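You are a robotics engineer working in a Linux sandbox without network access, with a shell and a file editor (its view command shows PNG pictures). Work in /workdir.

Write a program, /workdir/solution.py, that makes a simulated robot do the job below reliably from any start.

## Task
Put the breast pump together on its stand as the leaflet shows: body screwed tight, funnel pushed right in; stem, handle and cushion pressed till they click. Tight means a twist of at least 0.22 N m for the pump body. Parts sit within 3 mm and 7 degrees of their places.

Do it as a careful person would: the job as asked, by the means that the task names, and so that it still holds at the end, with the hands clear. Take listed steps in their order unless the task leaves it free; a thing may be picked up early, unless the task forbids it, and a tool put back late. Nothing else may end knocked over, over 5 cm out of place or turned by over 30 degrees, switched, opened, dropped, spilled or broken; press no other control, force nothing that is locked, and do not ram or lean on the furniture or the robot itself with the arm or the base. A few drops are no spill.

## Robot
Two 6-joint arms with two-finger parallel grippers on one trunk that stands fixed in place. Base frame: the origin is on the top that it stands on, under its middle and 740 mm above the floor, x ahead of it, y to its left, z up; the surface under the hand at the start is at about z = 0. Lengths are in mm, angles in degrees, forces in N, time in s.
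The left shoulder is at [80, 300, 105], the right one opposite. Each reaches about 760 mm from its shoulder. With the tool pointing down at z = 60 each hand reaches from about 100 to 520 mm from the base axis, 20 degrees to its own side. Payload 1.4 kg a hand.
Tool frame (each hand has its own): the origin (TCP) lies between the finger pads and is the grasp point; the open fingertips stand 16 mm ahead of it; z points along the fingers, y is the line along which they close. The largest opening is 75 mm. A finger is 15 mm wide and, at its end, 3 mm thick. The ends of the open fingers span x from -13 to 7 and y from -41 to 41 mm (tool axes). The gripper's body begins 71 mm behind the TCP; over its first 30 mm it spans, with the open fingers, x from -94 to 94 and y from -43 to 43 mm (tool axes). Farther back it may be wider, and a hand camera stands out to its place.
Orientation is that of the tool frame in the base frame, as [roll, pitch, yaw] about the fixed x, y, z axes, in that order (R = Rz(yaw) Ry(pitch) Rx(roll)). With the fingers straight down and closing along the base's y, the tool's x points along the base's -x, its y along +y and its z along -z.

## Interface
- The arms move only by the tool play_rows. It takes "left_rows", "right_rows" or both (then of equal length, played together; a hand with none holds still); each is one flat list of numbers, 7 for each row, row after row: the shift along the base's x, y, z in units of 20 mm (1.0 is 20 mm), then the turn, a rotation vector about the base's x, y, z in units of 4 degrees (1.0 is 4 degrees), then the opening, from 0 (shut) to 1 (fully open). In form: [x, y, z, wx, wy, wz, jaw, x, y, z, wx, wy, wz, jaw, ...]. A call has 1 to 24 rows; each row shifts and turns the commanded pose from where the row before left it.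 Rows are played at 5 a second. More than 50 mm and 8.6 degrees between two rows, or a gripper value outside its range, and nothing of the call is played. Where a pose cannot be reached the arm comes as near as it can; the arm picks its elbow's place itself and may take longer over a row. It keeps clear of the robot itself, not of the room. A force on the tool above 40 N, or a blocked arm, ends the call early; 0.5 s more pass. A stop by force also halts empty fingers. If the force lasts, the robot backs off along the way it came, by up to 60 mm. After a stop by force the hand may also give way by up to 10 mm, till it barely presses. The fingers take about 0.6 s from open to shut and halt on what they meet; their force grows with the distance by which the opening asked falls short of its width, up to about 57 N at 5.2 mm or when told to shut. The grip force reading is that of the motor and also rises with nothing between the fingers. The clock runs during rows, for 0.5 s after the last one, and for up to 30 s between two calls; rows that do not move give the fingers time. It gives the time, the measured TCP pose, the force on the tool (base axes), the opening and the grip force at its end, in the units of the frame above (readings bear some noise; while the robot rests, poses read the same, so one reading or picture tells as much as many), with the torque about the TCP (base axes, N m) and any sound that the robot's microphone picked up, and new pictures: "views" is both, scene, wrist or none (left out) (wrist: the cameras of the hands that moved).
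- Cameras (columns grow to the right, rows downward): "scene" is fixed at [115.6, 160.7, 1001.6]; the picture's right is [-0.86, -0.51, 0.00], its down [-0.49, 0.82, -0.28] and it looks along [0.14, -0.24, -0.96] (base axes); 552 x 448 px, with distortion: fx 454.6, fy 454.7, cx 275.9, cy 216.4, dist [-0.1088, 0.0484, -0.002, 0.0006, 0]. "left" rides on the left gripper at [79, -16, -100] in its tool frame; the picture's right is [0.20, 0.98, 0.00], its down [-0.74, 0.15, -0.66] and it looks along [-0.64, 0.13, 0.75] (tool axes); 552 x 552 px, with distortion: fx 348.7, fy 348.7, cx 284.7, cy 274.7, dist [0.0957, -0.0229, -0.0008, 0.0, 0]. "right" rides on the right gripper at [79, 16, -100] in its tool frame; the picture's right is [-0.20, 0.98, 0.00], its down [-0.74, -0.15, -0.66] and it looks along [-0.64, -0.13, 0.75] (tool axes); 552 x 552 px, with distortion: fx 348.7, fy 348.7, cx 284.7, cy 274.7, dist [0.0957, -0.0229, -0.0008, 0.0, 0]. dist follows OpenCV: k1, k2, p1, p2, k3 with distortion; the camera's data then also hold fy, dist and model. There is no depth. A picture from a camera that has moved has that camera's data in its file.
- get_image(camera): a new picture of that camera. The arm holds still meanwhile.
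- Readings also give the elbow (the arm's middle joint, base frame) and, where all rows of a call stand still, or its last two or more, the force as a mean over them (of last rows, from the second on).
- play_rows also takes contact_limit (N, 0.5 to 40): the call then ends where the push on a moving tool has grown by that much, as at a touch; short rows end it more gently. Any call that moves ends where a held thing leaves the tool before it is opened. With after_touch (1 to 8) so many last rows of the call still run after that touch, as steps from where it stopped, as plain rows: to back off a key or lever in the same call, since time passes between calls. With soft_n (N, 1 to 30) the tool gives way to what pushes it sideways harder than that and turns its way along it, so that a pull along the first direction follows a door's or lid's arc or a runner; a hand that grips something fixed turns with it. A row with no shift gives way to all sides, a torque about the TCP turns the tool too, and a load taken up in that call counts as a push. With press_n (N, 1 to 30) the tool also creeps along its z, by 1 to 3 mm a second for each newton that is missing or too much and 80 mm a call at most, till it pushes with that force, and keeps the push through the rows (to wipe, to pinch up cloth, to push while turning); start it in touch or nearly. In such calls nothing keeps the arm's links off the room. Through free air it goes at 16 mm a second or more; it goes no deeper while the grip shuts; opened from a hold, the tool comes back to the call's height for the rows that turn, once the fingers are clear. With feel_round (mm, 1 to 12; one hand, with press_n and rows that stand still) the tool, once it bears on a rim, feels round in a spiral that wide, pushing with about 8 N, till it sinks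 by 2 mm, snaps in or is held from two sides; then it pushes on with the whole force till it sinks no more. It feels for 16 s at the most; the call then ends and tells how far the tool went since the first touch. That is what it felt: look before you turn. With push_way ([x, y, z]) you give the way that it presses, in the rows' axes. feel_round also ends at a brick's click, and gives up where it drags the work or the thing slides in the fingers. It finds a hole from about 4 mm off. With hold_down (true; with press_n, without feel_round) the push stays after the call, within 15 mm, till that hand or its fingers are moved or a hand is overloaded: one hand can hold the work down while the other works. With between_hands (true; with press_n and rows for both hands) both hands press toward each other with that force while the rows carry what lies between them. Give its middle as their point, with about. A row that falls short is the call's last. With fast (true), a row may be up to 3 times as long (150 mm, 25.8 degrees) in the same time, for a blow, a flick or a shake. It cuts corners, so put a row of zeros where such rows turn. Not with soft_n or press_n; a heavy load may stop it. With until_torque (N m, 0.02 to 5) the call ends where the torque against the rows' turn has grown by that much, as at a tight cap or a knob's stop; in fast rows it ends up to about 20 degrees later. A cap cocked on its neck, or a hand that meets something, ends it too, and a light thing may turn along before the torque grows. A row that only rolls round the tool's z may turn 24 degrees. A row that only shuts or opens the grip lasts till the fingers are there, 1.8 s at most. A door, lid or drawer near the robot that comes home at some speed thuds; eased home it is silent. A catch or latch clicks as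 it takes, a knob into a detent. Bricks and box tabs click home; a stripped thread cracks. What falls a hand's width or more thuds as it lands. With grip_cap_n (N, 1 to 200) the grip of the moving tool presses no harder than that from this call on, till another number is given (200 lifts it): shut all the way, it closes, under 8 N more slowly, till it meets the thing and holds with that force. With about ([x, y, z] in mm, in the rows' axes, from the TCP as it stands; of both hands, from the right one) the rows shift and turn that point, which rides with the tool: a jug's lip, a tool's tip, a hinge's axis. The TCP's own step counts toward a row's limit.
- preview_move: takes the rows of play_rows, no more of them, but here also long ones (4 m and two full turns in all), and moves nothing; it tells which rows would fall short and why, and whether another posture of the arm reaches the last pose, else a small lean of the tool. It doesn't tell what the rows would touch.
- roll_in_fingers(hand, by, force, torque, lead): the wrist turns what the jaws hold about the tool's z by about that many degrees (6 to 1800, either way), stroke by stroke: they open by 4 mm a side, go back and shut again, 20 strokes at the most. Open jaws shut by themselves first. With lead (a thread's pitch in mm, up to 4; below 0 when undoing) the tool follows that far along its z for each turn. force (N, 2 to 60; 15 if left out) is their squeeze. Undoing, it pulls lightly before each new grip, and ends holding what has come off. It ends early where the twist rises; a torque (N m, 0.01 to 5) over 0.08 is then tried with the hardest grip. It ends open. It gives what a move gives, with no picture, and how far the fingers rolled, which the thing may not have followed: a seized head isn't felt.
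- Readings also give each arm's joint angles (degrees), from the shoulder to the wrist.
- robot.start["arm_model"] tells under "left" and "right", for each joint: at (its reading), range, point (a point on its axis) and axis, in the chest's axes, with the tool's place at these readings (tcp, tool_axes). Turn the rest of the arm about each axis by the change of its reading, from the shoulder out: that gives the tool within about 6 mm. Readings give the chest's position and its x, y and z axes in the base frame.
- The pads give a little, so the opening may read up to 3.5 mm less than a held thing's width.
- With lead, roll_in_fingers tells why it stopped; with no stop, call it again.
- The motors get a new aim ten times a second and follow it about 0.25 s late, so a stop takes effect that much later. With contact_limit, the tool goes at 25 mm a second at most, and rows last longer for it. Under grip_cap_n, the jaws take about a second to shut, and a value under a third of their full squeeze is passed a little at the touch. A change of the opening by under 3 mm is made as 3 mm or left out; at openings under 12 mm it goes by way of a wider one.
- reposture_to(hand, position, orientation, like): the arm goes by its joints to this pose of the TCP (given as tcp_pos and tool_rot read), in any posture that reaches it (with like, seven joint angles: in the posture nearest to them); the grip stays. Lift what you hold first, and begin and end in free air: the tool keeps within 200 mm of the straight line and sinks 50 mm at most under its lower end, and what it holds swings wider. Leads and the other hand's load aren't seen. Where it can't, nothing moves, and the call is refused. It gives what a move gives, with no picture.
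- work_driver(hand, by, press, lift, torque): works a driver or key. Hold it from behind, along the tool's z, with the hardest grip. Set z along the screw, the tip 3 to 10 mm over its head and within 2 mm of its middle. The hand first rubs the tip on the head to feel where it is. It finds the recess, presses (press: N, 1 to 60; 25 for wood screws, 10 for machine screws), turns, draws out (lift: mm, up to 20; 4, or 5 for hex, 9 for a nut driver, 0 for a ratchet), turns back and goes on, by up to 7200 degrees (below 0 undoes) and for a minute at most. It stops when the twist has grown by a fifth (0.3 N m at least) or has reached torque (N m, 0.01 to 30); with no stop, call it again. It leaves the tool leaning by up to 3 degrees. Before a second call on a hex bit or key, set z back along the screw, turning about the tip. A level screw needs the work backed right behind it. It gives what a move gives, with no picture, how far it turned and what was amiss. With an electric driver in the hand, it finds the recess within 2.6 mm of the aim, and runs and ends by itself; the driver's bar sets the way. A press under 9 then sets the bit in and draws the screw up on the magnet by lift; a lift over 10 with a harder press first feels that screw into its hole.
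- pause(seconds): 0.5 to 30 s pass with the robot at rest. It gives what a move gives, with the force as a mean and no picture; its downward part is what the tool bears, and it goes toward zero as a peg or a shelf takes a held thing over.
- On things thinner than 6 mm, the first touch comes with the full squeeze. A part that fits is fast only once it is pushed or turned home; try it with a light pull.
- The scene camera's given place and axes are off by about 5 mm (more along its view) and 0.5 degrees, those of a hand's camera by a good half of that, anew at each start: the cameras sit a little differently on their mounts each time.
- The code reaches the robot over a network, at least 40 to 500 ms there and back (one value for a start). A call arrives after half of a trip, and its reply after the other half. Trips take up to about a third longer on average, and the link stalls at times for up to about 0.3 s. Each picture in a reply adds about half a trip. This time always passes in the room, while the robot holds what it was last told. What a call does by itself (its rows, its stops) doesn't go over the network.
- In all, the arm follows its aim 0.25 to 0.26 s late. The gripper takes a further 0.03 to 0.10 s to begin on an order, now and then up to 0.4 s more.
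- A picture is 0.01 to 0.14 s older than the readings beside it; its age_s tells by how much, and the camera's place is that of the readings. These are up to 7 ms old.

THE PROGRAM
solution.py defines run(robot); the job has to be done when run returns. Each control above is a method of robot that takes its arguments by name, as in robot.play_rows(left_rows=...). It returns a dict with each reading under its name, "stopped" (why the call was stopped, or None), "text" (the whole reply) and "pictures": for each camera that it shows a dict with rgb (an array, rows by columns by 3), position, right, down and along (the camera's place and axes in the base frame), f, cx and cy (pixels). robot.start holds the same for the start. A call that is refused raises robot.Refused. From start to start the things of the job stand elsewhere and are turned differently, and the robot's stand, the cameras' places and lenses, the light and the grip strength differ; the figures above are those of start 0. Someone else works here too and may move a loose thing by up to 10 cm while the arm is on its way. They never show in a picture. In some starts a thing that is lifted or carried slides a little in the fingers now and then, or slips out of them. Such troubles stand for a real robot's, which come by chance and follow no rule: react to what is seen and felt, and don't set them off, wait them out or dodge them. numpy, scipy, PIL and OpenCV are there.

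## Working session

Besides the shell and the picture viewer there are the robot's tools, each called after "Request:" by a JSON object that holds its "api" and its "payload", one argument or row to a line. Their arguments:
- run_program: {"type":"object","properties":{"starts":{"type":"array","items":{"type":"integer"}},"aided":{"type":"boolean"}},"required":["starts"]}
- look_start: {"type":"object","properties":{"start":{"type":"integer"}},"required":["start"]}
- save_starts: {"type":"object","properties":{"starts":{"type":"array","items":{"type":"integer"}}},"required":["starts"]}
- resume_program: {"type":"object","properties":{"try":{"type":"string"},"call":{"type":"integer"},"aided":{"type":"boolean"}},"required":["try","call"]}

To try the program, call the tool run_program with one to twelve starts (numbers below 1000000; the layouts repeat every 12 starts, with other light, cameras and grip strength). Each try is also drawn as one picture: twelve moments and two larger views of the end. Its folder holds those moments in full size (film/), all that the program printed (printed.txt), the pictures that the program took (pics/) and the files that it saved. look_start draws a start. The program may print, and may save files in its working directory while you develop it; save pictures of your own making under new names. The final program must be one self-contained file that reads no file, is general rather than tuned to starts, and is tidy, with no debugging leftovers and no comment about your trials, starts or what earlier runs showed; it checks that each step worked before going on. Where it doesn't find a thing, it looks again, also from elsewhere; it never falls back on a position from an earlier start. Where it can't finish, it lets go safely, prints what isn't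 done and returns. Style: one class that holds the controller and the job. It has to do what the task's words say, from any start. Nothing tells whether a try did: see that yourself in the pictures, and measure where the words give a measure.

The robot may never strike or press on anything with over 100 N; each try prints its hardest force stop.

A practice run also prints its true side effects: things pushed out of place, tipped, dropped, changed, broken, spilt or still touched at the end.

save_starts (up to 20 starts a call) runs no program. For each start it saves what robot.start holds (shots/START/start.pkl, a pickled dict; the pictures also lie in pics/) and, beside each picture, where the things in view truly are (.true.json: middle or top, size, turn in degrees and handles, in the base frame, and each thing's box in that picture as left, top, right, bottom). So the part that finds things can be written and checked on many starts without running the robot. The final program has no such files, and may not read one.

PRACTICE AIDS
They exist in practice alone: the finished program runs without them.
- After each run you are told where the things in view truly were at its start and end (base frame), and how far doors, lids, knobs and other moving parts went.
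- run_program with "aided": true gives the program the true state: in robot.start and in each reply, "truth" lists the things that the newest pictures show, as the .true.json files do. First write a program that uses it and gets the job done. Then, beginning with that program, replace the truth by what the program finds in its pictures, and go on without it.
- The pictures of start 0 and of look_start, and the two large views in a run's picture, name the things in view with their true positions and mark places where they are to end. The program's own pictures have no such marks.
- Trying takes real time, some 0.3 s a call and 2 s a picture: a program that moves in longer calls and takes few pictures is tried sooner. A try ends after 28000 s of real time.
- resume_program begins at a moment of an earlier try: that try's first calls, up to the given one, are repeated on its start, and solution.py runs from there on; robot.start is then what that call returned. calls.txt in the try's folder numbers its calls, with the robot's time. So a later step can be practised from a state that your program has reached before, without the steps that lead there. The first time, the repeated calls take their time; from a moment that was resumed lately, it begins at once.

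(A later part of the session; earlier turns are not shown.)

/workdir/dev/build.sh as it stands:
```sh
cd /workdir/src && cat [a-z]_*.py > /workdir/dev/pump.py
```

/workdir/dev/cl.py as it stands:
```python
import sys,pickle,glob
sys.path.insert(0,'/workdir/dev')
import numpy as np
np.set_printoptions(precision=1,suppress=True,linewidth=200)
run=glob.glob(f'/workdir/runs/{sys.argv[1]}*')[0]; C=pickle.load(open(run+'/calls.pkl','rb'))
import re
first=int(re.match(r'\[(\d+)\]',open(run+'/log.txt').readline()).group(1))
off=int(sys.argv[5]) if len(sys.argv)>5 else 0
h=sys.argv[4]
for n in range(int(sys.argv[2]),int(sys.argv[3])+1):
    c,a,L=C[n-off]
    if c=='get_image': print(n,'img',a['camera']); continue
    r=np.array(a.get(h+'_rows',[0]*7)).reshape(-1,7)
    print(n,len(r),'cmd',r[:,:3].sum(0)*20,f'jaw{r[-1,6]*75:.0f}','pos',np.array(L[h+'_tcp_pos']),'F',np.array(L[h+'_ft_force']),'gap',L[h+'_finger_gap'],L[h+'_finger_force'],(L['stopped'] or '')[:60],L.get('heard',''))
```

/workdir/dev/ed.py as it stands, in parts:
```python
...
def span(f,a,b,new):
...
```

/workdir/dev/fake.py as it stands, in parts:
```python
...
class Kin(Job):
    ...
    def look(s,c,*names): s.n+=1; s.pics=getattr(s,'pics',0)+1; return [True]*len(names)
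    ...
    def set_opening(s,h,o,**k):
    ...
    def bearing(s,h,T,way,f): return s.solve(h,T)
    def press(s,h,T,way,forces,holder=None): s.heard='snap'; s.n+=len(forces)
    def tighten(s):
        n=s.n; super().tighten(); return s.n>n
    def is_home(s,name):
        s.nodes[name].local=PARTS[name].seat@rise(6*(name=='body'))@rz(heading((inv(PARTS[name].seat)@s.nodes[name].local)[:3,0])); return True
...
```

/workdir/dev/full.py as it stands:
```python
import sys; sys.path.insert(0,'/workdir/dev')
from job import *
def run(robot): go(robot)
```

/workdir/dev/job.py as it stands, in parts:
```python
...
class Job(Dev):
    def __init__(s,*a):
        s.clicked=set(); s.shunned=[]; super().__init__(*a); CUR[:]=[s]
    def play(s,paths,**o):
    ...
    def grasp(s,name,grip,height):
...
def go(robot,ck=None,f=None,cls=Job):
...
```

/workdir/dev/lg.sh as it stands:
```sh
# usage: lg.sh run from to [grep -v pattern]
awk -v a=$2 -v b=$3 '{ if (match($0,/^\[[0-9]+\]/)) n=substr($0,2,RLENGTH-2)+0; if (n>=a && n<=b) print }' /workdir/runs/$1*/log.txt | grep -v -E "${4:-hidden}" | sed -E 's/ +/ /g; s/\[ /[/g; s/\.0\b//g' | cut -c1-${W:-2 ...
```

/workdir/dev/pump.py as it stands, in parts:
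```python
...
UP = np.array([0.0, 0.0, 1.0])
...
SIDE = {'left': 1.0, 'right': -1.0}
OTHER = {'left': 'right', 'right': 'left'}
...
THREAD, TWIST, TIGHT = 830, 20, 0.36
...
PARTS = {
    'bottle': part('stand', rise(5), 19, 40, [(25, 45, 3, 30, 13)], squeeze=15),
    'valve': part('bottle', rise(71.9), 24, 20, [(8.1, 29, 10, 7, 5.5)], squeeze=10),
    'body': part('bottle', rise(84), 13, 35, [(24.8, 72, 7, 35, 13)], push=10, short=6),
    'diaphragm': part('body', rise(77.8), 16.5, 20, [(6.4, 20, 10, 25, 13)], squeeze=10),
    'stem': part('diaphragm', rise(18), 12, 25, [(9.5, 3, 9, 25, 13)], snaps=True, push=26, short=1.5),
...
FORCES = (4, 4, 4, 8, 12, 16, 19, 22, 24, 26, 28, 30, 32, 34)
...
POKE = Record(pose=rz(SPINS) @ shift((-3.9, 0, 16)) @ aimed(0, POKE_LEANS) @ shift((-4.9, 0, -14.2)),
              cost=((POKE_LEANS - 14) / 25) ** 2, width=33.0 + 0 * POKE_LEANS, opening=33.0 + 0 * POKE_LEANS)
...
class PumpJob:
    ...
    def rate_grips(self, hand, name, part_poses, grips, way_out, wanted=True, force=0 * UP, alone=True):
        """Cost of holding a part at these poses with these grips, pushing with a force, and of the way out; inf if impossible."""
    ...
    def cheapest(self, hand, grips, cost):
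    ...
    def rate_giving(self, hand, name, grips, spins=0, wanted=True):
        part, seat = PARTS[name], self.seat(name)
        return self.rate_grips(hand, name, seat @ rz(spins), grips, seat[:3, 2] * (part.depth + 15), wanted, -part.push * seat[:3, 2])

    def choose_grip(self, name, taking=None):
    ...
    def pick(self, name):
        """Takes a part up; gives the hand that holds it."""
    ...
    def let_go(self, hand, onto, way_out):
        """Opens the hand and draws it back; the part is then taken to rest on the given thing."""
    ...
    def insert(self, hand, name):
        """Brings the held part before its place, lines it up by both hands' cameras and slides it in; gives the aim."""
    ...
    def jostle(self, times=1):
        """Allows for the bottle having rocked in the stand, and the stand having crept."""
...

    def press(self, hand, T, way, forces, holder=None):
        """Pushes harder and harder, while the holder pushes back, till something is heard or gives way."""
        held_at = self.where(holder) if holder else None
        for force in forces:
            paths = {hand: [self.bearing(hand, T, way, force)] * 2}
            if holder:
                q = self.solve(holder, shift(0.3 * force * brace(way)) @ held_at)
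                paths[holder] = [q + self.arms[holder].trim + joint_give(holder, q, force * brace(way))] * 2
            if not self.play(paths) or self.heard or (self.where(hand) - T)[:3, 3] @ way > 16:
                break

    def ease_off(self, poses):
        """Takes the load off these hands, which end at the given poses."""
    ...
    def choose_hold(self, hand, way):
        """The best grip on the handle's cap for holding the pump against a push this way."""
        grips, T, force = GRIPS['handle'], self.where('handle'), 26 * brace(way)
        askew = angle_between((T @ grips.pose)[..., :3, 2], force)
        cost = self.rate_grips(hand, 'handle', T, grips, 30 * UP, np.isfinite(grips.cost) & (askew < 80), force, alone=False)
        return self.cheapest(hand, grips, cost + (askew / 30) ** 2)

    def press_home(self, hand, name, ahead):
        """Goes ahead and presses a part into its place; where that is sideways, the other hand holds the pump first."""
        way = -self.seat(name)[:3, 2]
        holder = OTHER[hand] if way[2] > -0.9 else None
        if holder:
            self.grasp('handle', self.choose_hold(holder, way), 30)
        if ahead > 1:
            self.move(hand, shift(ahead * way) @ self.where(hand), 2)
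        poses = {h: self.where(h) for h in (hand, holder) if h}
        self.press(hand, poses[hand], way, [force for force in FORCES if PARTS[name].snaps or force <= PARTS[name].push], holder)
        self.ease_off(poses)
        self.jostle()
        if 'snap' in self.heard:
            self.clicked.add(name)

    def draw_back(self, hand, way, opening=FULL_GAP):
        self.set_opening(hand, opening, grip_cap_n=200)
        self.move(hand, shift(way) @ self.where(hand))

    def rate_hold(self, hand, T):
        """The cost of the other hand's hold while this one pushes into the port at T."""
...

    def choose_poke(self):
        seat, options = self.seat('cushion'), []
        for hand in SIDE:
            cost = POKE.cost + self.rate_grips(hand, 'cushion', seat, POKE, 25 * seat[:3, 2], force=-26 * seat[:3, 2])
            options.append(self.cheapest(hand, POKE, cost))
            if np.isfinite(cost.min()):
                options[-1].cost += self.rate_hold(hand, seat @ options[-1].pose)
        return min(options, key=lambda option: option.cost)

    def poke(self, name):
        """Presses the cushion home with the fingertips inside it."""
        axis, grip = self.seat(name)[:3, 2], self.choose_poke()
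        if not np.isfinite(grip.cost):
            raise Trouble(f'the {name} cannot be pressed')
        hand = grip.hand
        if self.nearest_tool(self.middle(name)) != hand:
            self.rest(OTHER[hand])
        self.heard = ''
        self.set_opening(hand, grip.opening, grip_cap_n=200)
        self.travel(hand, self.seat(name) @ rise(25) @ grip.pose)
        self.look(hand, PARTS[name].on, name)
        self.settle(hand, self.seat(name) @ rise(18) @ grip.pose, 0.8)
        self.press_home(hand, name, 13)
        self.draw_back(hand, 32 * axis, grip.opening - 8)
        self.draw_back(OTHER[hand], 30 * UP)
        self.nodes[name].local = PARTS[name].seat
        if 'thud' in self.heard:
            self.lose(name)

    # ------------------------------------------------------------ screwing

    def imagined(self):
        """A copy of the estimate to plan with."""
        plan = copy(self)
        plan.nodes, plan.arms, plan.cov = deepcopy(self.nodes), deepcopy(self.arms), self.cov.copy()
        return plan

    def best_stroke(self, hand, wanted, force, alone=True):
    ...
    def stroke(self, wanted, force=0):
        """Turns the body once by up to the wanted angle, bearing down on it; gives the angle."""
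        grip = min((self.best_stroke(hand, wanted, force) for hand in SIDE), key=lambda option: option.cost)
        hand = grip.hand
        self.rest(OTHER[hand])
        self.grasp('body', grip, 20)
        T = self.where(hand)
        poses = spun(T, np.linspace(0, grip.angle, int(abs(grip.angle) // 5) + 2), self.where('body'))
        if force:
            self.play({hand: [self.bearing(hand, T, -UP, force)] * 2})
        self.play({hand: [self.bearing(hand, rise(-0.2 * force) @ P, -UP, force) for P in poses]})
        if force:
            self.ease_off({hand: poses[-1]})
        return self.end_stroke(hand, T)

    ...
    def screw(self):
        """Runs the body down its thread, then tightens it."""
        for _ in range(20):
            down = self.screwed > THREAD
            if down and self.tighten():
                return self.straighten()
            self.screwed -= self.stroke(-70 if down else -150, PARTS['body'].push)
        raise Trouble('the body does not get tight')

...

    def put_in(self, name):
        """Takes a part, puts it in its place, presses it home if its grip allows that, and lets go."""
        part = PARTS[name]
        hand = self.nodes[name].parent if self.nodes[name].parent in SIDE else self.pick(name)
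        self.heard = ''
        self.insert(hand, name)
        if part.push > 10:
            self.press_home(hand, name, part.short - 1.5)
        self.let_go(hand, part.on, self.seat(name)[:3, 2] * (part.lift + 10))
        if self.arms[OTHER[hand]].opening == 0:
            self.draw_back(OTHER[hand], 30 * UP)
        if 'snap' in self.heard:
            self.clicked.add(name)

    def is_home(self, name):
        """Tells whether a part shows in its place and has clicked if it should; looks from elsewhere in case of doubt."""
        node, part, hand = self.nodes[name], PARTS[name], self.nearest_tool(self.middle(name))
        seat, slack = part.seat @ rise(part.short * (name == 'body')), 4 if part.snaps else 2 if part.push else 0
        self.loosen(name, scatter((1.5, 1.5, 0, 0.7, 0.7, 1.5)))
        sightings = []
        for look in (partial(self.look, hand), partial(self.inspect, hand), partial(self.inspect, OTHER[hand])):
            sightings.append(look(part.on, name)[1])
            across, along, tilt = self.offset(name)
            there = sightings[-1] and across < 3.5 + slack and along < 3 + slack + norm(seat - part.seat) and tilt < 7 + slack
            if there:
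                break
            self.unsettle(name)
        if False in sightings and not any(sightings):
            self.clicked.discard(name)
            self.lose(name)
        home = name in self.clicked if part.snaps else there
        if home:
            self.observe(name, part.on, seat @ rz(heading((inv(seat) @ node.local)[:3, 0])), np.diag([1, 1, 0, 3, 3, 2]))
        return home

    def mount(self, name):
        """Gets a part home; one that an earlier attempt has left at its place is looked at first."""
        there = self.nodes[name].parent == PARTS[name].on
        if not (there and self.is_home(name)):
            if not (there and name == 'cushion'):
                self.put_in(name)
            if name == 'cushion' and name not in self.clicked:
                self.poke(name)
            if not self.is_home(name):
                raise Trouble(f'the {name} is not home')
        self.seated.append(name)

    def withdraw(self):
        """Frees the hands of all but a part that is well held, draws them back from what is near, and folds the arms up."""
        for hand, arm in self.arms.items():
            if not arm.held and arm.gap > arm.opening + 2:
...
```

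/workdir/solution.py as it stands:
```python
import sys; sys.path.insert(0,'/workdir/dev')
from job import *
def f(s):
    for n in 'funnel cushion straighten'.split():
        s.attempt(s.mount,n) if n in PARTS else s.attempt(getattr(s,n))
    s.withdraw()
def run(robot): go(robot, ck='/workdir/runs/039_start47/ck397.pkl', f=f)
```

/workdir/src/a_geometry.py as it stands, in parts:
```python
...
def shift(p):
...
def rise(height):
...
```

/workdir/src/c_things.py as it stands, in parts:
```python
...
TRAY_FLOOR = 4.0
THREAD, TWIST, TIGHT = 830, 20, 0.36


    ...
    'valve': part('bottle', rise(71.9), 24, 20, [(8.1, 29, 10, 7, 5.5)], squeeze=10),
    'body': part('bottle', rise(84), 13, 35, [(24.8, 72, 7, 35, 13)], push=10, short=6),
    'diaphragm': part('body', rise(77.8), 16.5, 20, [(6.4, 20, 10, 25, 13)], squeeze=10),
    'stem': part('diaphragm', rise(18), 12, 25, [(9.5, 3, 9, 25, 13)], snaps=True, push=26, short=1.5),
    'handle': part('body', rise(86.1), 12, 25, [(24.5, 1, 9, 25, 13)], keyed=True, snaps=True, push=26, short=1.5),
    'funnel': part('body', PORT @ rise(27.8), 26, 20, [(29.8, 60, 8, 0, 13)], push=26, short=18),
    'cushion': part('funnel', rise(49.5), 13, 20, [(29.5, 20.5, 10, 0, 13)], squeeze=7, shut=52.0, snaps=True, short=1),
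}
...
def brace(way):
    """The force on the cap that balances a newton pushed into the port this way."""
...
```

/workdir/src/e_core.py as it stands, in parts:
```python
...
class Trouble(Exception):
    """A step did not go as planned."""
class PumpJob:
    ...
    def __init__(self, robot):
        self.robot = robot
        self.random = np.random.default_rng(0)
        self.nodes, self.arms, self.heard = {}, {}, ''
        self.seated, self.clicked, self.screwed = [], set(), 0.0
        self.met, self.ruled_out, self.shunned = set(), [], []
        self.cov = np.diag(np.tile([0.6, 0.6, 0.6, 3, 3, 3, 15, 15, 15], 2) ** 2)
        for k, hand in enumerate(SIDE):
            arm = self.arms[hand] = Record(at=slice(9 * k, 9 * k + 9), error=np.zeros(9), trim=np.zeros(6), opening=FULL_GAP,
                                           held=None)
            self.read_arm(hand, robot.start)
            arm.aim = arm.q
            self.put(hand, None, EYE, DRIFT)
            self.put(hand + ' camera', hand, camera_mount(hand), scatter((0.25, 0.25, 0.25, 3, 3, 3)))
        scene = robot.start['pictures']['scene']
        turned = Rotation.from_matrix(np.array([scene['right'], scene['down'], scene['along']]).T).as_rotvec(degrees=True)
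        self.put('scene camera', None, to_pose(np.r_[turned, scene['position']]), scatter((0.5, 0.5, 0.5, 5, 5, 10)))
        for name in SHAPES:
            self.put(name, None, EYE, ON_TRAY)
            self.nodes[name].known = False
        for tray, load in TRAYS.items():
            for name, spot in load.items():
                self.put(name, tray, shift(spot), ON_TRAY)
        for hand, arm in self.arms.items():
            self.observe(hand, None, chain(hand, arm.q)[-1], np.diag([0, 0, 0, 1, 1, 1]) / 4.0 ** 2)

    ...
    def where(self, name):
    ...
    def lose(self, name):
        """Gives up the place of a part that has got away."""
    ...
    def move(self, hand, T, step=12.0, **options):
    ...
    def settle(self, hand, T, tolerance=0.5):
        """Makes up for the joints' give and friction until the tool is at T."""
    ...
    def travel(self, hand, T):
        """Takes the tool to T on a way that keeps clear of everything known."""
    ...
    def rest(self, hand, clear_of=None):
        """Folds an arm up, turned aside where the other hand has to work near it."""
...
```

```bash
cd /workdir; W=200 sh dev/lg.sh 043_start47 431 700 "hidden|scene|left (body|handle)|right (body|handle)"; python3 dev/cl.py 043_start47 455 475 right 397
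```

```text
[432] F4 [-1.9 -3.8 1.4] off [-0.2 0. -0.2] gap 59.5 | H [3.7 2.9 3. ] [-0.5 -0.3 -0.3]
[433] F4 [-2.1 -4.4 0.8] off [-0.2 -0. -0.3] gap 59.5 | H [3.2 3.2 3.8] [-0.7 -0.1 -0.5]
[434] F4 [-1.6 -3.6 1. ] off [-0.2 -0. -0.3] gap 59.5 | H [3. 4. 3.2] [-0.7 -0.2 -0.5]
[435] F8 [-2.6 -4.6 2.6] off [-0.7 0.5 -1.1] gap 59.5 | H [-1.2 2.9 -0.4] [-1.2 -1.1 -0.8]
[436] F12 [-4.6 -10.4 4.8] off [-0.6 1.1 -2.8] gap 59.5 | H [3.5 6.9 6.5] [-2.1 -1.7 -1.1]
[437] F16 [-2.5 -9.4 9.4] off [-0.3 1.9 -3.6] gap 59.5 | H [2.6 7.3 6.4] [-2.7 -1.6 -1.6]
[438] F19 [-3.1 -10.2 8. ] off [0.2 3.1 -4.8] gap 59.5 | H [2.6 10.1 8.4] [-3.5 -2.5 -1.9]
[439] F22 [-6.2 -13.9 9.6] off [0.8 3.9 -6.2] gap 59.5 | H [0.7 10.5 7.5] [-4. -2.8 -1.8]
[440] F24 [-6.7 -16.2 10.1] off [1.2 5.3 -7.3] gap 59.5 | H [2.6 13.1 11. ] [-4.1 -3.3 -1.9]
[441] F26 [-7.8 -21.2 13.9] off [0.9 6.1 -8.5] gap 59.5 | H [3. 13.9 9.8] [-4.3 -3.3 -2.2]
[447] right funnel q0.57 s0.92 sur4 [-0.3 2.7 -0. 1.2 -0.3 -2.8] d171 r2.1 e[1.3 -2. 1.4] t56
[447] PLACE funnel [True] [2.8 1.2 2.8] true [396, 166, 164] z[111, 217] t56 y-38 err [3.5 -2.1 -1.2] t56.2 y-41
[448] TRUE stand [415, 215, 12] t0 y157 | bottle [415, 215, 53] t0 y176 | body [411, 205, 136] t0 y68 | stem [415, 214, 201] t0 y-33 | handle [423, 235, 145] t0 y69 | funnel [396, 166, 164] t56 y-38 |
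[448] CHECKPOINT mount funnel cpu 7
[452] right cushion q0.78 s0.94 sur7 [-1.3 0.4 -0.5 -0.9 -6.1 0.7] d194 r-4.3 e[1. -2.4 0.7] t0
[452] GRASP cushion right cost 0.9 lean 0 
[454] right cushion q0.73 s0.93 sur12 [-1. 0.1 -0. -2.5 -0.4 1.7] d170 r-2.3 e[-2.6 -2.5 0.4] t0
[457] right cushion q0.70 s0.93 sur7 [-0.5 0.4 0.3 -1.7 -0.8 0.8] d141 r-1.5 e[-1.9 -1.6 -0.1] t0
[459] gap 54.2
[460] ! play_rows stopped in row 13 (right hand): the held thing left the tool; the commanded pose is now the measured one ['stopped in row 13 (right hand): the held thing left the tool; the commanded
[462] right cushion q0.06 s0.91 sur1 [1.4 0.2 0.4 -0.2 0.5 0.2] d138 r-0.1 e[-12.8 -10.7 29.6] t48
[462] right cushion q0.11 s0.94 sur6 [-21.5 11.5 -0.9 -7.3 -13.9 -2.7] d138 r-0.9 e[-12.8 -10.7 29.6] t48
[463] TROUBLE the cushion has got away [('put_in', 1801), ('pick', 1431), ('feel_for', 1438), ('check_held', 890), ('lose', 899)]
[467] find right cushion 0.53/0.00
[467] FOUND cushion right 0.53 [366.6 -225.2 10.8] true [372, -215, 22] z[-17, 62] t48 y-63 err [1.6 -2.7 -1. ] t45.5 y40
[467] GRASP cushion right cost 6 lean 49 
[469] right cushion q0.60 s1.00 sur35 [-1.3 2.8 -1.2 -5.1 3.8 0.5] d155 r-5.8 e[1.6 -2.7 -1. ] t48
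[469] right cushion q0.62 s1.00 sur13 [-1.2 2.9 0.3 -5.5 4.1 0.7] d155 r-6.3 e[1.6 -2.7 -1. ] t48
[472] right cushion q0.55 s1.00 sur13 [-0.3 0.7 -1.1 -2.6 3.6 0.5] d136 r-4.3 e[-1.8 -1.7 0.1] t48
[474] ! play_rows stopped in row 4 (right hand): the held thing left the tool; the commanded pose is now the measured one ['stopped in row 4 (right hand): the held thing left the tool; the commanded p
[475] gap 50.8
[477] right cushion q0.57 s0.96 sur10 [1.7 1. -0.6 2.5 -1.6 -1.5] d132 r3.7 e[-1.5 -1.5 1.1] t48
[480] right funnel q0.75 s0.69 sur7 [-0.1 0.3 0.1 -0.9 -2.2 -1.3] d151 r-1.3 e[3.3 -1.6 -1.2] t56
[480] right cushion q0.54 s0.96 sur7 [0. -0.4 0.5 2.4 -1.9 -0.5] d134 r3 e[3.9 -0.8 -3.8] t56
[482] left body q0.67 s0.55 sur2 [-0.6 0.3 0.2 1.3 0. -0. ] d253 r0.2 e[3.6 -1.8 -1.9] t0
[482] left funnel q0.55 s0.78 sur2 [-0.3 0.3 -0. -1. 0.4 -0.1] d223 r-0.7 e[3.6 -0.3 -1.4] t56
[482] left cushion q0.50 s0.72 sur6 [-0.1 -0.1 0.6 1.8 -1.6 0.7] d206 r-0.5 e[4.4 -0.1 -3.4] t56
[488] right funnel q0.49 s0.71 sur10 [1.6 0.1 0.7 -0.4 0.7 0.9] d147 r-0.8 e[3.6 -0.1 -1.2] t56
[488] right cushion q0.55 s0.97 sur2 [0.3 -0.1 0.2 0.7 -0.4 -0.2] d136 r0.8 e[4.8 0.5 -0.9] t56
[489] left body q0.69 s0.55 sur1 [-0.4 -0. 0. 0.1 -0.2 -0.3] d253 r0.1 e[3.6 -1. -1.9] t0
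[489] left funnel q0.56 s0.68 sur3 [-0.2 0.7 -0.1 -0.7 -0.1 -0.5] d223 r0.1 e[3.5 -0.1 -1.1] t56
[489] left cushion q0.46 s0.72 sur1 [0. -0.5 -1. 0.2 0.1 0.1] d210 r-0.1 e[4.7 0.6 -1.9] t56
[489] left cushion q0.57 s0.74 sur3 [1. -1.6 -0. 2.4 2.4 0.4] d210 r-2.9 e[4.7 0.6 -1.9] t56
[493] right funnel q0.68 s0.63 sur5 [-0.2 0.1 0.1 1.2 -1.7 0.2] d140 r-1.5 e[2.5 0. -2.1] t57
[493] right cushion q0.50 s0.74 sur7 [-1.6 1.2 -1.2 -1.3 -0.1 -0.3] d135 r-0.9 e[3.9 0.7 -2.1] t55
[494] left body q0.69 s0.55 sur3 [-0.5 0.3 0.8 0.2 -0.1 -0.2] d254 r0 e[3.2 -1.5 -1.9] t0
[494] left funnel q0.52 s0.48 sur1 [-0.2 0.2 -0.1 -0.5 0.3 -0.2] d224 r-0.3 e[3.5 -0.2 -2.2] t56
[494] left cushion q0.63 s0.52 sur3 [-0.1 0.2 -1.1 0.2 -0.5 0.9] d215 r-0.2 e[4. 0.5 -2.5] t55
[494] in cushion 1 [0.7 1.2 1.6] F [-1.8 -2.7 1.1] gap 50.8
[500] right funnel q0.45 s0.37 sur3 [0.2 0.7 0. 0.3 -0.5 -0.5] d166 r-0.1 e[3.7 0.9 -1. ] t58
[500] right funnel q0.44 s0.40 sur1 [-0.2 1. -0. 0. -1.1 -0.2] d166 r-0.4 e[3.7 0.9 -1. ] t58
[500] right funnel q0.43 s0.37 sur0 [0.6 0.1 -0.5 1.6 0.5 -0.1] d166 r-0 e[3.7 0.9 -1. ] t58
[500] right cushion q0.55 s0.94 sur1 [1. -1.8 -1.1 -0.6 1.6 0.6] d148 r-1.6 e[5.4 1.3 -0.4] t58
[501] GRASP handle left cost 2.3 lean 49 
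[503] left handle q0.46 s0.60 sur44 [-1.1 -0.1 3.6 -0.5 2.4 -0.1] d138 r-2.2 e[6.5 -1. -2.1] t0
[503] left handle q0.36 s0.60 sur8 [-0.4 1.9 -3.1 -1.2 2.1 -0.3] d138 r0.2 e[6.5 -1. -2.1] t0
[503] left handle q0.36 s0.60 sur1 [-0.6 2.5 -3.6 -1.3 2.1 -0.2] d138 r0.4 e[6.5 -1. -2.1] t0
[506] left handle q0.46 s0.66 sur18 [0.2 0. 2.3 -1.2 -0.5 0.1] d129 r0.6 e[5.2 -1.4 -2. ] t0
[506] left handle q0.46 s0.67 sur2 [-0.1 0.1 2.4 -1.2 -0.5 0.3] d129 r0.6 e[5.2 -1.4 -2. ] t0
[506] left handle q0.46 s0.67 sur0 [-0.6 0.3 2.5 -1.2 -0.6 0.5] d129 r0.6 e[5.2 -1.4 -2. ] t0
[511] gap 49.2
[513] F4 [-0.3 -1.9 1.3] off [-0.9 0.7 -1.9] gap 33 | H [3.5 2. 4.3] [-1.3 -1.2 -0.3]
[514] F4 [-2.1 -3.8 0.6] off [-1. 1.2 -2. ] gap 33 | H [2.8 1.5 3.6] [-1.3 -1.1 -0.3]
[515] F4 [-2.4 -4.1 1.1] off [-1. 1.2 -2. ] gap 33 | H [2.1 1.2 2.8] [-1.3 -1.1 -0.3]
[516] F8 [-2.7 -6. 3.1] off [0.1 2.6 -1.9] gap 32.8 | H [-0.6 2.8 3. ] [-1.2 -1.2 -0.6]
[517] F12 [-3.2 -7.7 6.5] off [0.5 3.3 -2.6] gap 32.5 | H [-0.6 4.9 4.6] [-1.8 -2. -0.9]
[518] F16 [-5.6 -12.3 7.9] off [1.1 3.8 -3.6] gap 32.2 | H [3.6 8.4 7.6] [-2.6 -2.7 -1. ]
[519] ! play_rows None ['heard: snap']
[519] F19 [-5.7 -12. 9. ] off [1.4 4.6 -4.2] gap 32 | H [3.6 9.9 10.3] [-3.1 -3.3 -1.4]
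[525] right funnel q0.56 s0.34 sur1 [0. 0.6 -0.4 1.7 0.6 0.5] d177 r-0.3 e[2.9 -0.5 -1.2] t58
[525] right cushion q0.58 s0.94 sur2 [0.4 1.2 0.5 -0.7 -1.2 1.3] d159 r-1.7 e[3.9 -1.5 -1.4] t58
[525] PLACE cushion [True] [0.4 0.2 0.9] true [389, 143, 180] z[145, 215] t58 y-23 err [3.1 -1.9 -1.5] t57.1 y-40
[526] TRUE stand [415, 215, 12] t0 y157 | bottle [416, 216, 53] t0 y179 | body [412, 206, 136] t0 y70 | stem [415, 215, 202] t0 y-31 | handle [423, 236, 145] t0 y71 | funnel [397, 166, 164] t58 y-36 |
[526] CHECKPOINT mount cushion cpu 18
[530] left body q0.56 s0.65 sur5 [-0.9 0.4 1. 1.6 1.5 -0.4] d209 r-1.3 e[3.1 -4.2 -2. ] t0
[530] left stand q0.70 s0.72 sur2 [-0. 0. -0. -1.3 0.9 0.6] d298 r-1.3 e[0.3 -1.8 -1.4] t0
[530] left bottle q0.86 s0.34 sur0 [0.2 0.2 0. -0.6 0.1 0. ] d260 r0 e[0.1 -2.4 -1.3] t0
[530] PLACE bottle [0.6 0.1 0.1] true [416, 216, 53] z[5, 101] t0 y179 err [0.1 -2.1 -1.3] t1.1 y-113
[531] TRUE stand [415, 215, 12] t0 y157 | bottle [416, 216, 53] t0 y179 | body [412, 206, 136] t0 y70 | stem [415, 215, 202] t0 y-31 | handle [423, 236, 145] t0 y71 | funnel [397, 166, 164] t58 y-36 |
[531] CHECKPOINT straighten cpu 19
455 2 cmd [ 0.9  1.2 -1.5] jaw75 pos [ 356.5 -223.9   77.3] F [-1.7  0.9  0. ] gap 75.0 0.0  
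456 4 cmd [  0.5   0.1 -32. ] jaw75 pos [ 357.9 -223.7   45.3] F [0.  0.3 0. ] gap 75.0 0.1  
457 img right
458 2 cmd [-0.9  0.4 -3.8] jaw75 pos [ 356.5 -223.3   41.2] F [ 0.1 -0.4  2.3] gap 75.0 0.1  
459 4 cmd [0. 0. 0.] jaw52 pos [ 356.8 -223.1   41.2] F [-1.  -0.5 -1.1] gap 54.2 6.7  
460 13 cmd [-0.1  0.2 34.9] jaw52 pos [ 356.7 -223.1   74.4] F [-0.6  0.1 -2. ] gap 51.8 0.0 stopped in row 13 (right hand): the held thing left the tool 
461 2 cmd [-1.6 -0.4  0.5] jaw52 pos [ 356.1 -223.2   74.1] F [3.1 0.2 0.2] gap 51.8 0.1  
462 img right
463 4 cmd [0. 0. 0.] jaw0 pos [ 355.3 -223.    74.4] F [ 0.   0.6 -0.9] gap 0.0 0.1  
464 11 cmd [-127.4 -118.6  151.3] jaw0 pos [ 228.  -342.6  226.6] F [1.  0.5 1. ] gap 0.0 0.0  
465 img scene
466 10 cmd [ 124.1  119.7 -118.9] jaw75 pos [ 353.4 -221.5  108.7] F [-1.1 -0.8 -0.4] gap 75.0 0.0  
467 img right
468 7 cmd [ 22.3  16.  -33.4] jaw75 pos [ 374.6 -205.8   74.1] F [-3.  -2.1 -1.4] gap 75.0 0.1  
469 img right
470 2 cmd [-3.4  1.2  1.2] jaw75 pos [ 371.2 -205.8   74.9] F [-1.8 -2.  -1.1] gap 75.0 0.1  
471 4 cmd [  0.5   0.3 -32. ] jaw75 pos [ 370.6 -204.9   44.2] F [ 0.4 -0.1  2.1] gap 75.0 0.1  
472 img right
473 2 cmd [-0.5  1.1 -3.5] jaw75 pos [ 370.  -204.    40.7] F [-0.2 -1.4  0.6] gap 75.0 0.0  
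474 4 cmd [0. 0. 0.] jaw52 pos [ 370.9 -203.6   40.3] F [-1.4 -0.8  0.2] gap 50.8 2.6 stopped in row 4 (right hand): the held thing left the tool; 
475 2 cmd [-0.1 -0.1 -0.6] jaw52 pos [ 370.9 -203.6   40.3] F [-0.6 -0.3 -0.1] gap 50.8 2.8  
```

```bash
cd /workdir; cat > /tmp/e.py <<'E'
import sys; sys.path.insert(0,'dev'); from ed import *
sub(c,"[(24.8, 72, 7, 35, 13)], push=10, short=6)","[(24.8, 72, 7, 35, 13)], short=6)")
sub(c,"[(9.5, 3, 9, 25, 13)], snaps=True, push=26","[(9.5, 3, 9, 25, 13)], snaps=True, push=34")
sub(c,"keyed=True, snaps=True, push=26","keyed=True, snaps=True, push=34")
sub(c,"[(29.5, 20.5, 10, 0, 13)], squeeze=7, shut=52.0, snaps=True, short=1)","[(29.5, 21.5, 10, 0, 13)], squeeze=7, shut=45, snaps=True, push=8, short=8)")
sub(c,"THREAD, TWIST, TIGHT = 830, 20, 0.36","THREAD, TWIST, TIGHT = 830, 20, 0.36\nSCREW_PUSH, FIRM_PUSH = 10, 26")
sub(e,"        self.seated, self.clicked, self.screwed = [], set(), 0.0\n","        self.seated, self.clicked, self.screwed, self.holder = [], set(), 0.0, None\n")
sub(g,"wanted, -part.push * seat[:3, 2])","wanted, force)")
sub(g,"        part, seat = PARTS[name], self.seat(name)\n","        part, seat = PARTS[name], self.seat(name)\n        force = -min(part.push, FIRM_PUSH) * seat[:3, 2]\n")
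sub(g,"PARTS['body'].push","SCREW_PUSH")
sub(g,"26 * brace(way)","FIRM_PUSH * brace(way)")
sub(g,"4 if part.snaps else 2 if part.push else 0","4 if part.snaps else 2 if part.short else 0")
sub(g,'''    def press(self, hand, T, way, forces, holder=None):
        """Pushes harder and harder, while the holder pushes back, till something is heard or gives way."""
        held_at = self.where(holder) if holder else None
''','''    def press(self, hand, T, way, forces):
        """Pushes harder and harder, while the holder pushes back, till something is heard or gives way."""
        holder, held_at = self.holder, self.where(self.holder)
''')
span(g,"    def press_home(self, hand, name, ahead):","    def draw_back(",'''    def press_home(self, hand, name, push, ahead):
        """Goes ahead and presses a part into its place; where that is sideways, the other hand holds the pump first."""
        way = -self.seat(name)[:3, 2]
        if way[2] > -0.9 and not self.holder:
            self.grasp('handle', self.choose_hold(OTHER[hand], way), 30)
            self.holder = OTHER[hand]
        if ahead > 1:
            self.move(hand, shift(ahead * way) @ self.where(hand), 2)
        poses = {h: self.where(h) for h in (hand, self.holder) if h}
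        self.press(hand, poses[hand], way, [force for force in FORCES if force <= push])
        self.ease_off(poses if push >= FIRM_PUSH else {h: self.where(h) for h in poses})
        self.jostle()

''')
span(g,"    def choose_poke(self):","    # ------------------------------------------------------------ screwing",'''    def choose_poke(self):
        seat, options = self.seat('cushion'), []
        for hand in [OTHER[self.holder]] if self.holder else SIDE:
            cost = self.rate_grips(hand, 'cushion', seat, POKE, 25 * seat[:3, 2], force=-FIRM_PUSH * seat[:3, 2], alone=not self.holder)
            options.append(self.cheapest(hand, POKE, cost + POKE.cost))
            if np.isfinite(cost.min()) and not self.holder:
                options[-1].cost += self.rate_hold(hand, seat @ options[-1].pose)
        return min(options, key=lambda option: option.cost)

    def poke(self, name):
        """Presses the cushion home with the fingertips inside it."""
        axis, grip = self.seat(name)[:3, 2], self.choose_poke()
        if not np.isfinite(grip.cost):
            raise Trouble(f'the {name} cannot be pressed')
        hand = grip.hand
        if not self.holder:
            self.rest(OTHER[hand])
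        self.set_opening(hand, grip.opening, grip_cap_n=200)
        self.travel(hand, self.seat(name) @ rise(25) @ grip.pose)
        self.look(hand, PARTS[name].on, name)
        self.settle(hand, self.seat(name) @ rise(18) @ grip.pose, 0.8)
        self.press_home(hand, name, max(FORCES), 13)
        self.draw_back(hand, 32 * axis, grip.opening - 8)
        self.nodes[name].local = PARTS[name].seat
        if 'thud' in self.heard:
            self.lose(name)

''')
span(g,"    def put_in(self, name):","    def is_home(",'''    def put_in(self, name):
        """Takes a part, puts it in its place, presses it as hard as its grip allows, and lets go."""
        part = PARTS[name]
        hand = self.nodes[name].parent if self.nodes[name].parent in SIDE else self.pick(name)
        self.heard = ''
        self.insert(hand, name)
        if part.push:
            self.press_home(hand, name, part.push, part.short - 1.5)
        self.let_go(hand, part.on, self.seat(name)[:3, 2] * (part.lift + 10))

''')
span(g,"        if not (there and self.is_home(name)):","            if not self.is_home(name):",'''        if not (there and self.is_home(name)):
            self.heard = ''
            if not (there and name == 'cushion'):
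                self.put_in(name)
            if name == 'cushion' and 'snap' not in self.heard:
                self.poke(name)
            if 'snap' in self.heard:
                self.clicked.add(name)
            if self.holder:
                self.draw_back(self.holder, 30 * UP)
                self.holder = None
''')
sub(g,'''        for hand, arm in self.arms.items():
            if not arm.held and arm.gap''','''        self.holder = None
        for hand, arm in self.arms.items():
            if not arm.held and arm.gap''')
sub('/workdir/dev/job.py',"s.clicked=set();","s.clicked=set(); s.holder=None;")
sub('/workdir/dev/fake.py',"def press(s,h,T,way,forces,holder=None): s.heard='snap'","def press(s,h,T,way,forces): s.heard='snap'*(max(forces)>8)")
E
python3 /tmp/e.py && sh dev/build.sh; (python3 dev/fake.py 0 1 2 3 4 5 > /tmp/f1.txt 2>&1 &) ; python3 dev/fake.py 6 7 8 9 10 11 > /tmp/f2.txt 2>&1; sleep 10; cat /tmp/f1.txt /tmp/f2.txt | cut -c1-200;  grep -h -A8 -E "TROUBLE|Traceback" /tmp/fake/*.txt | head -30
```

```text
0 calls 426 pics 101 rows 1880 cpu 18 ['straighten']
1 calls 428 pics 101 rows 1922 cpu 19 ['straighten']
2 calls 442 pics 103 rows 1960 cpu 20 ['straighten']
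3 calls 431 pics 101 rows 1990 cpu 15 ['straighten']
4 calls 444 pics 103 rows 2008 cpu 19 ['straighten']
5 calls 431 pics 101 rows 1965 cpu 17 ['straighten']
6 calls 451 pics 104 rows 2106 cpu 18 ['straighten']
7 calls 447 pics 103 rows 2003 cpu 16 ['straighten']
8 calls 429 pics 101 rows 1965 cpu 20 ['straighten']
9 calls 430 pics 101 rows 1926 cpu 18 ['straighten']
10 calls 431 pics 101 rows 1936 cpu 18 ['straighten']
11 calls 425 pics 98 rows 1929 cpu 19 ['straighten']
```

Request:
{"api": "resume_program", "payload": {
  "try": "039_start47",
  "call": 397,
  "aided": true
}}

```text
start 47: the program ran to its end; ended at 971 s after 121 calls; force stops 0; side effects: none; picture: runs/044_start47/film.png
truly, at the start (base frame, mm): pump stand middle [415.0, 212.0, 12.0], turned 157.0 degrees; milk collecting bottle middle [405.0, 380.0, 52.0], turned -90.0 degrees; duckbill valve middle [299.0, 247.0, 19.0], turned -48.0 degrees; pump diaphragm middle [218.0, -12.0, 15.0], turned -143.0 degrees; pump funnel middle [359.0, -121.0, 39.0], turned -82.0 degrees; pump body middle [395.0, 485.0, 51.0], turned -90.0 degrees; pull stem middle [291.0, -188.0, 21.0], turned -82.0 degrees; pump handle middle [431.0, -184.0, 56.0], turned -82.0 degrees; funnel cushion middle [360.0, -224.0, 19.0], turned -82.0 degrees; blue drying tray middle [361.0, -173.0, 53.0], turned -82.0 degrees; grey drying tray middle [350.0, 440.0, 16.0], turned -90.0 degrees; yellow whale t-shirt middle [604.0, -247.0, 33.0], its own corners (two of the hem, then the upper outer ends) [[692.0, -212.0, 13.0], [610.0, -207.0, 2.0], [527.0, -179.0, 4.0], [639.0, -339.0, 1.0]], the middle of its top edge [523.0, -285.0, 6.0], 21% lying open; breast pump leaflet middle [622.0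, 123.0, 133.0], turned -94.0 degrees; folded blue t-shirt middle [594.0, 544.0, 30.0], turned 91.0 degrees; folded grey t-shirt middle [598.0, 551.0, 10.0], turned 89.0 degrees
truly, at the end (base frame, mm): pump stand middle [415.0, 213.0, 12.0], turned 157.0 degrees; milk collecting bottle middle [415.0, 214.0, 53.0], turned 178.0 degrees; pump funnel middle [396.0, 165.0, 164.0], turned -37.0 degrees; pump body middle [411.0, 204.0, 136.0], turned 69.0 degrees; pull stem middle [414.0, 214.0, 202.0], turned -28.0 degrees; pump handle middle [422.0, 234.0, 145.0], turned 70.0 degrees; funnel cushion middle [387.0, 141.0, 180.0], turned -34.0 degrees; grey drying tray middle [350.0, 440.0, 16.0], turned -90.0 degrees; blue drying tray middle [362.0, -174.0, 53.0], turned -82.0 degrees; yellow whale t-shirt middle [604.0, -247.0, 33.0], its own corners (two of the hem, then the upper outer ends) [[692.0, -212.0, 13.0], [610.0, -207.0, 2.0], [527.0, -179.0, 4.0], [639.0, -339.0, 1.0]], the middle of its top edge [523.0, -285.0, 6.0], 21% lying open
```

```bash
cd /workdir; W=170 sh dev/lg.sh 044_start47 452 515 "hidden|scene|left (body|handle)|right (body|handle)|funnel q"; cp dev/full.py solution.py; cat > dev/sum.sh <<'E'
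# sum.sh RUN: short account of each try of a batch
for d in /workdir/runs/$1_*; do echo "== $(basename $d) $(grep CHECKPOINT $d/log.txt | tail -1)"; grep -E "TROUBLE|Traceback|Error|  ! " $d/log.txt | grep -v "heard: snap" | sed -E "s/\('([a-z_]+)', [0-9]+\)/\1/g" | cut -c1-${W:-170}; grep -B1 -E "heard: snap" $d/log.txt | grep -v -E "snap|^--" | awk '{printf "%s ", $2}'; grep -o "twist.*" $d/log.txt | tr '\n' ' '; echo; done
E
```

```text
[452] right cushion q0.79 s0.92 sur6 [-1.2 0.4 0.4 -0.9 -5.8 0.7] d194 r-4.1 e[0.9 -2.4 0.7] t0
[452] GRASP cushion right cost 0.9 lean 0 
[454] right cushion q0.73 s0.93 sur10 [-0.9 0.2 0. -2.5 -0.6 1.2] d170 r-1.9 e[-2.5 -2.4 0.4] t0
[457] right cushion q0.44 s0.91 sur6 [1.1 -0.1 0. -0.4 0.6 -1.5] d142 r1.2 e[-1.9 -1.4 -0.1] t0
[457] right cushion q0.71 s0.93 sur1 [-0.6 0.5 0.1 -2.5 -0.9 1. ] d142 r-2 e[-1.9 -1.4 -0.1] t0
[461] gap 54
[463] right cushion q0.65 s0.90 sur4 [1.7 0.7 -1. -0.1 1.6 -1.8] d139 r2 e[-2.9 -0. 0.9] t0
[465] right cushion q0.58 s0.91 sur1 [0.2 -0.5 -0.7 0.5 0.6 -0.7] d140 r0.9 e[3.7 -2.4 -2. ] t55
[467] left body q0.75 s0.52 sur4 [-0.6 0.6 0.7 -0.6 -1. -0.2] d227 r0.6 e[4.5 -2. -2. ] t0
[467] left cushion q0.51 s0.91 sur1 [-0.4 -0.5 0.2 0.2 0.1 -0.8] d220 r-0.2 e[3.9 -2.3 -2. ] t55
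[471] right cushion q0.56 s0.92 sur1 [-0.1 -0.4 -0.6 0.3 0.2 -0.2] d140 r0.3 e[3.4 -0.5 -1.8] t55
[472] left body q0.74 s0.53 sur3 [-0.5 0.5 0.7 -0.3 -0.8 -0.2] d227 r0.5 e[4.2 -2. -1.9] t0
[472] left cushion q0.51 s0.64 sur3 [-0.5 -0.4 0.1 0.5 0.4 -0.8] d219 r-0.2 e[3.4 -0.4 -1.8] t55
[476] right cushion q0.56 s0.92 sur1 [-0.1 -0.2 -0.5 0.1 0. 0. ] d141 r0 e[3.5 -0.2 -2.1] t56
[477] left body q0.75 s0.48 sur5 [-0. 0.4 0.7 -0.4 -1.5 -0.2] d226 r1.4 e[3.2 -1.4 -1.9] t0
[477] left cushion q0.63 s0.60 sur3 [-1. -0.2 0. 0.1 0. -0.5] d217 r-0.2 e[3.5 -0.3 -2.1] t56
[477] in cushion 8 [1. 8.7 0.1] F [-0.3 -0.3 0.6] gap 48.5
[477] GRASP handle left cost 2.4 lean 49 
[479] left handle q0.40 s0.62 sur12 [-0.8 0.9 1.7 0.7 0.5 -0.1] d140 r-0.9 e[5.2 -1.4 -1.9] t0
[479] left handle q0.46 s0.62 sur6 [-1.7 -0. 3.1 1.7 1. 0.4] d140 r-2.4 e[5.2 -1.4 -1.9] t0
[479] left handle q0.39 s0.62 sur1 [-0.2 -0.4 3.3 2.9 3.1 1.2] d140 r-5.1 e[5.2 -1.4 -1.9] t0
[480] left body q0.70 s0.40 sur20 [0.4 -0.4 2. 0.4 -0.4 -1.7] d168 r1.5 e[3.4 -1.7 -1.9] t0
[483] left handle q0.45 s0.71 sur14 [-0.1 0.7 1.6 -1.5 0.5 0.5] d128 r0.2 e[5.3 -1.3 -1.9] t0
[483] left handle q0.45 s0.71 sur4 [-0.3 0.7 1.7 -1.5 0.4 0.5] d128 r0.2 e[5.3 -1.3 -1.9] t0
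[483] left handle q0.45 s0.72 sur0 [-0.4 0.7 1.7 -1.6 0.4 0.6] d128 r0.3 e[5.3 -1.3 -1.9] t0
[485] gap 49.2
[487] F4 [-0.8 -2. 0.2] off [0.3 1.7 -0.3] gap 48.5 | H [3.7 2.4 4.7] [-1.4 -1.3 0. ]
[488] F4 [-2.9 -4.5 -0.3] off [0.5 2.6 -0.6] gap 48.5 | H [2.2 3.3 4.3] [-1.4 -1.3 0. ]
[489] F4 [-0.6 -1.6 1.8] off [0.6 2.6 -1. ] gap 48.5 | H [2.2 2.8 3.4] [-1.3 -1.3 0. ]
[490] F8 [0.1 -2.7 2.2] off [1. 4.6 -3.2] gap 48.5 | H [0.9 3.4 0.8] [-1.6 -2.3 -0.5]
[496] right cushion q0.56 s0.93 sur7 [1.2 0.8 0. -0. -3.8 6.8] d153 r-7.2 e[4.9 5.2 -3.1] t58
[500] F4 [-0.5 -0.5 1.3] off [0.3 0.7 -2.7] gap 33 | H [-2.4 -0.2 -0.1] [-1.1 -1.1 0. ]
[501] F4 [-4. -3.7 2.2] off [-0.1 2. -2.9] gap 33 | H [0.1 0.8 0.2] [-1. -1. 0.]
[502] F4 [-2.3 -4. 2.3] off [0. 2. -2.9] gap 33 | H [-2.3 2. -0.2] [-1. -1. 0.]
[503] F8 [-2.7 -5. 3.3] off [0.4 2.9 -3.3] gap 32.8 | H [3.4 5.2 6.3] [-0.5 -2.1 -0.1]
[504] F12 [-4.5 -7.2 6.2] off [0.9 3.9 -3.9] gap 32.5 | H [3.4 6.9 7.4] [-0.8 -2.3 -0.5]
[505] ! play_rows None ['heard: snap']
[505] F16 [-7.3 -12.6 6.9] off [2.2 5.4 -4.7] gap 32 | H [4.2 8.5 8.3] [-1.5 -2.8 -0.8]
[511] right cushion q0.62 s0.91 sur1 [-0.6 1.1 -0. -0.6 -0.5 -0.7] d158 r0.4 e[3.7 -3.3 -2.3] t58
[511] PLACE cushion [True] [0.4 -0.5 1. ] true [387, 141, 180] z[140, 220] t58 y-34 err [3.5 -2.7 -2.8] t57.2 y-40
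[512] TRUE stand [415, 213, 12] t0 y157 | bottle [415, 214, 53] t0 y178 | body [411, 204, 136] t0 y69 | stem [414, 214, 202] t0 y-28 | handle [422, 234, 145] t0 y70 | fun
[512] CHECKPOINT mount cushion cpu 17
```

```bash
cd /workdir; python3 - <<'E'
import sys; sys.path.insert(0,'dev'); from ed import *
sub(g,'''        self.set_opening(hand, grip.opening, grip_cap_n=200)
        self.travel(hand, self.seat(name) @ rise(25)''','''        self.nodes[name].local = PARTS[name].seat
        self.set_opening(hand, grip.opening, grip_cap_n=200)
        self.travel(hand, self.seat(name) @ rise(25)''')
E
sh dev/build.sh; cp -r src /tmp/src_045; cat solution.py
```

```text
import sys; sys.path.insert(0,'/workdir/dev')
from job import *
def run(robot): go(robot)
```

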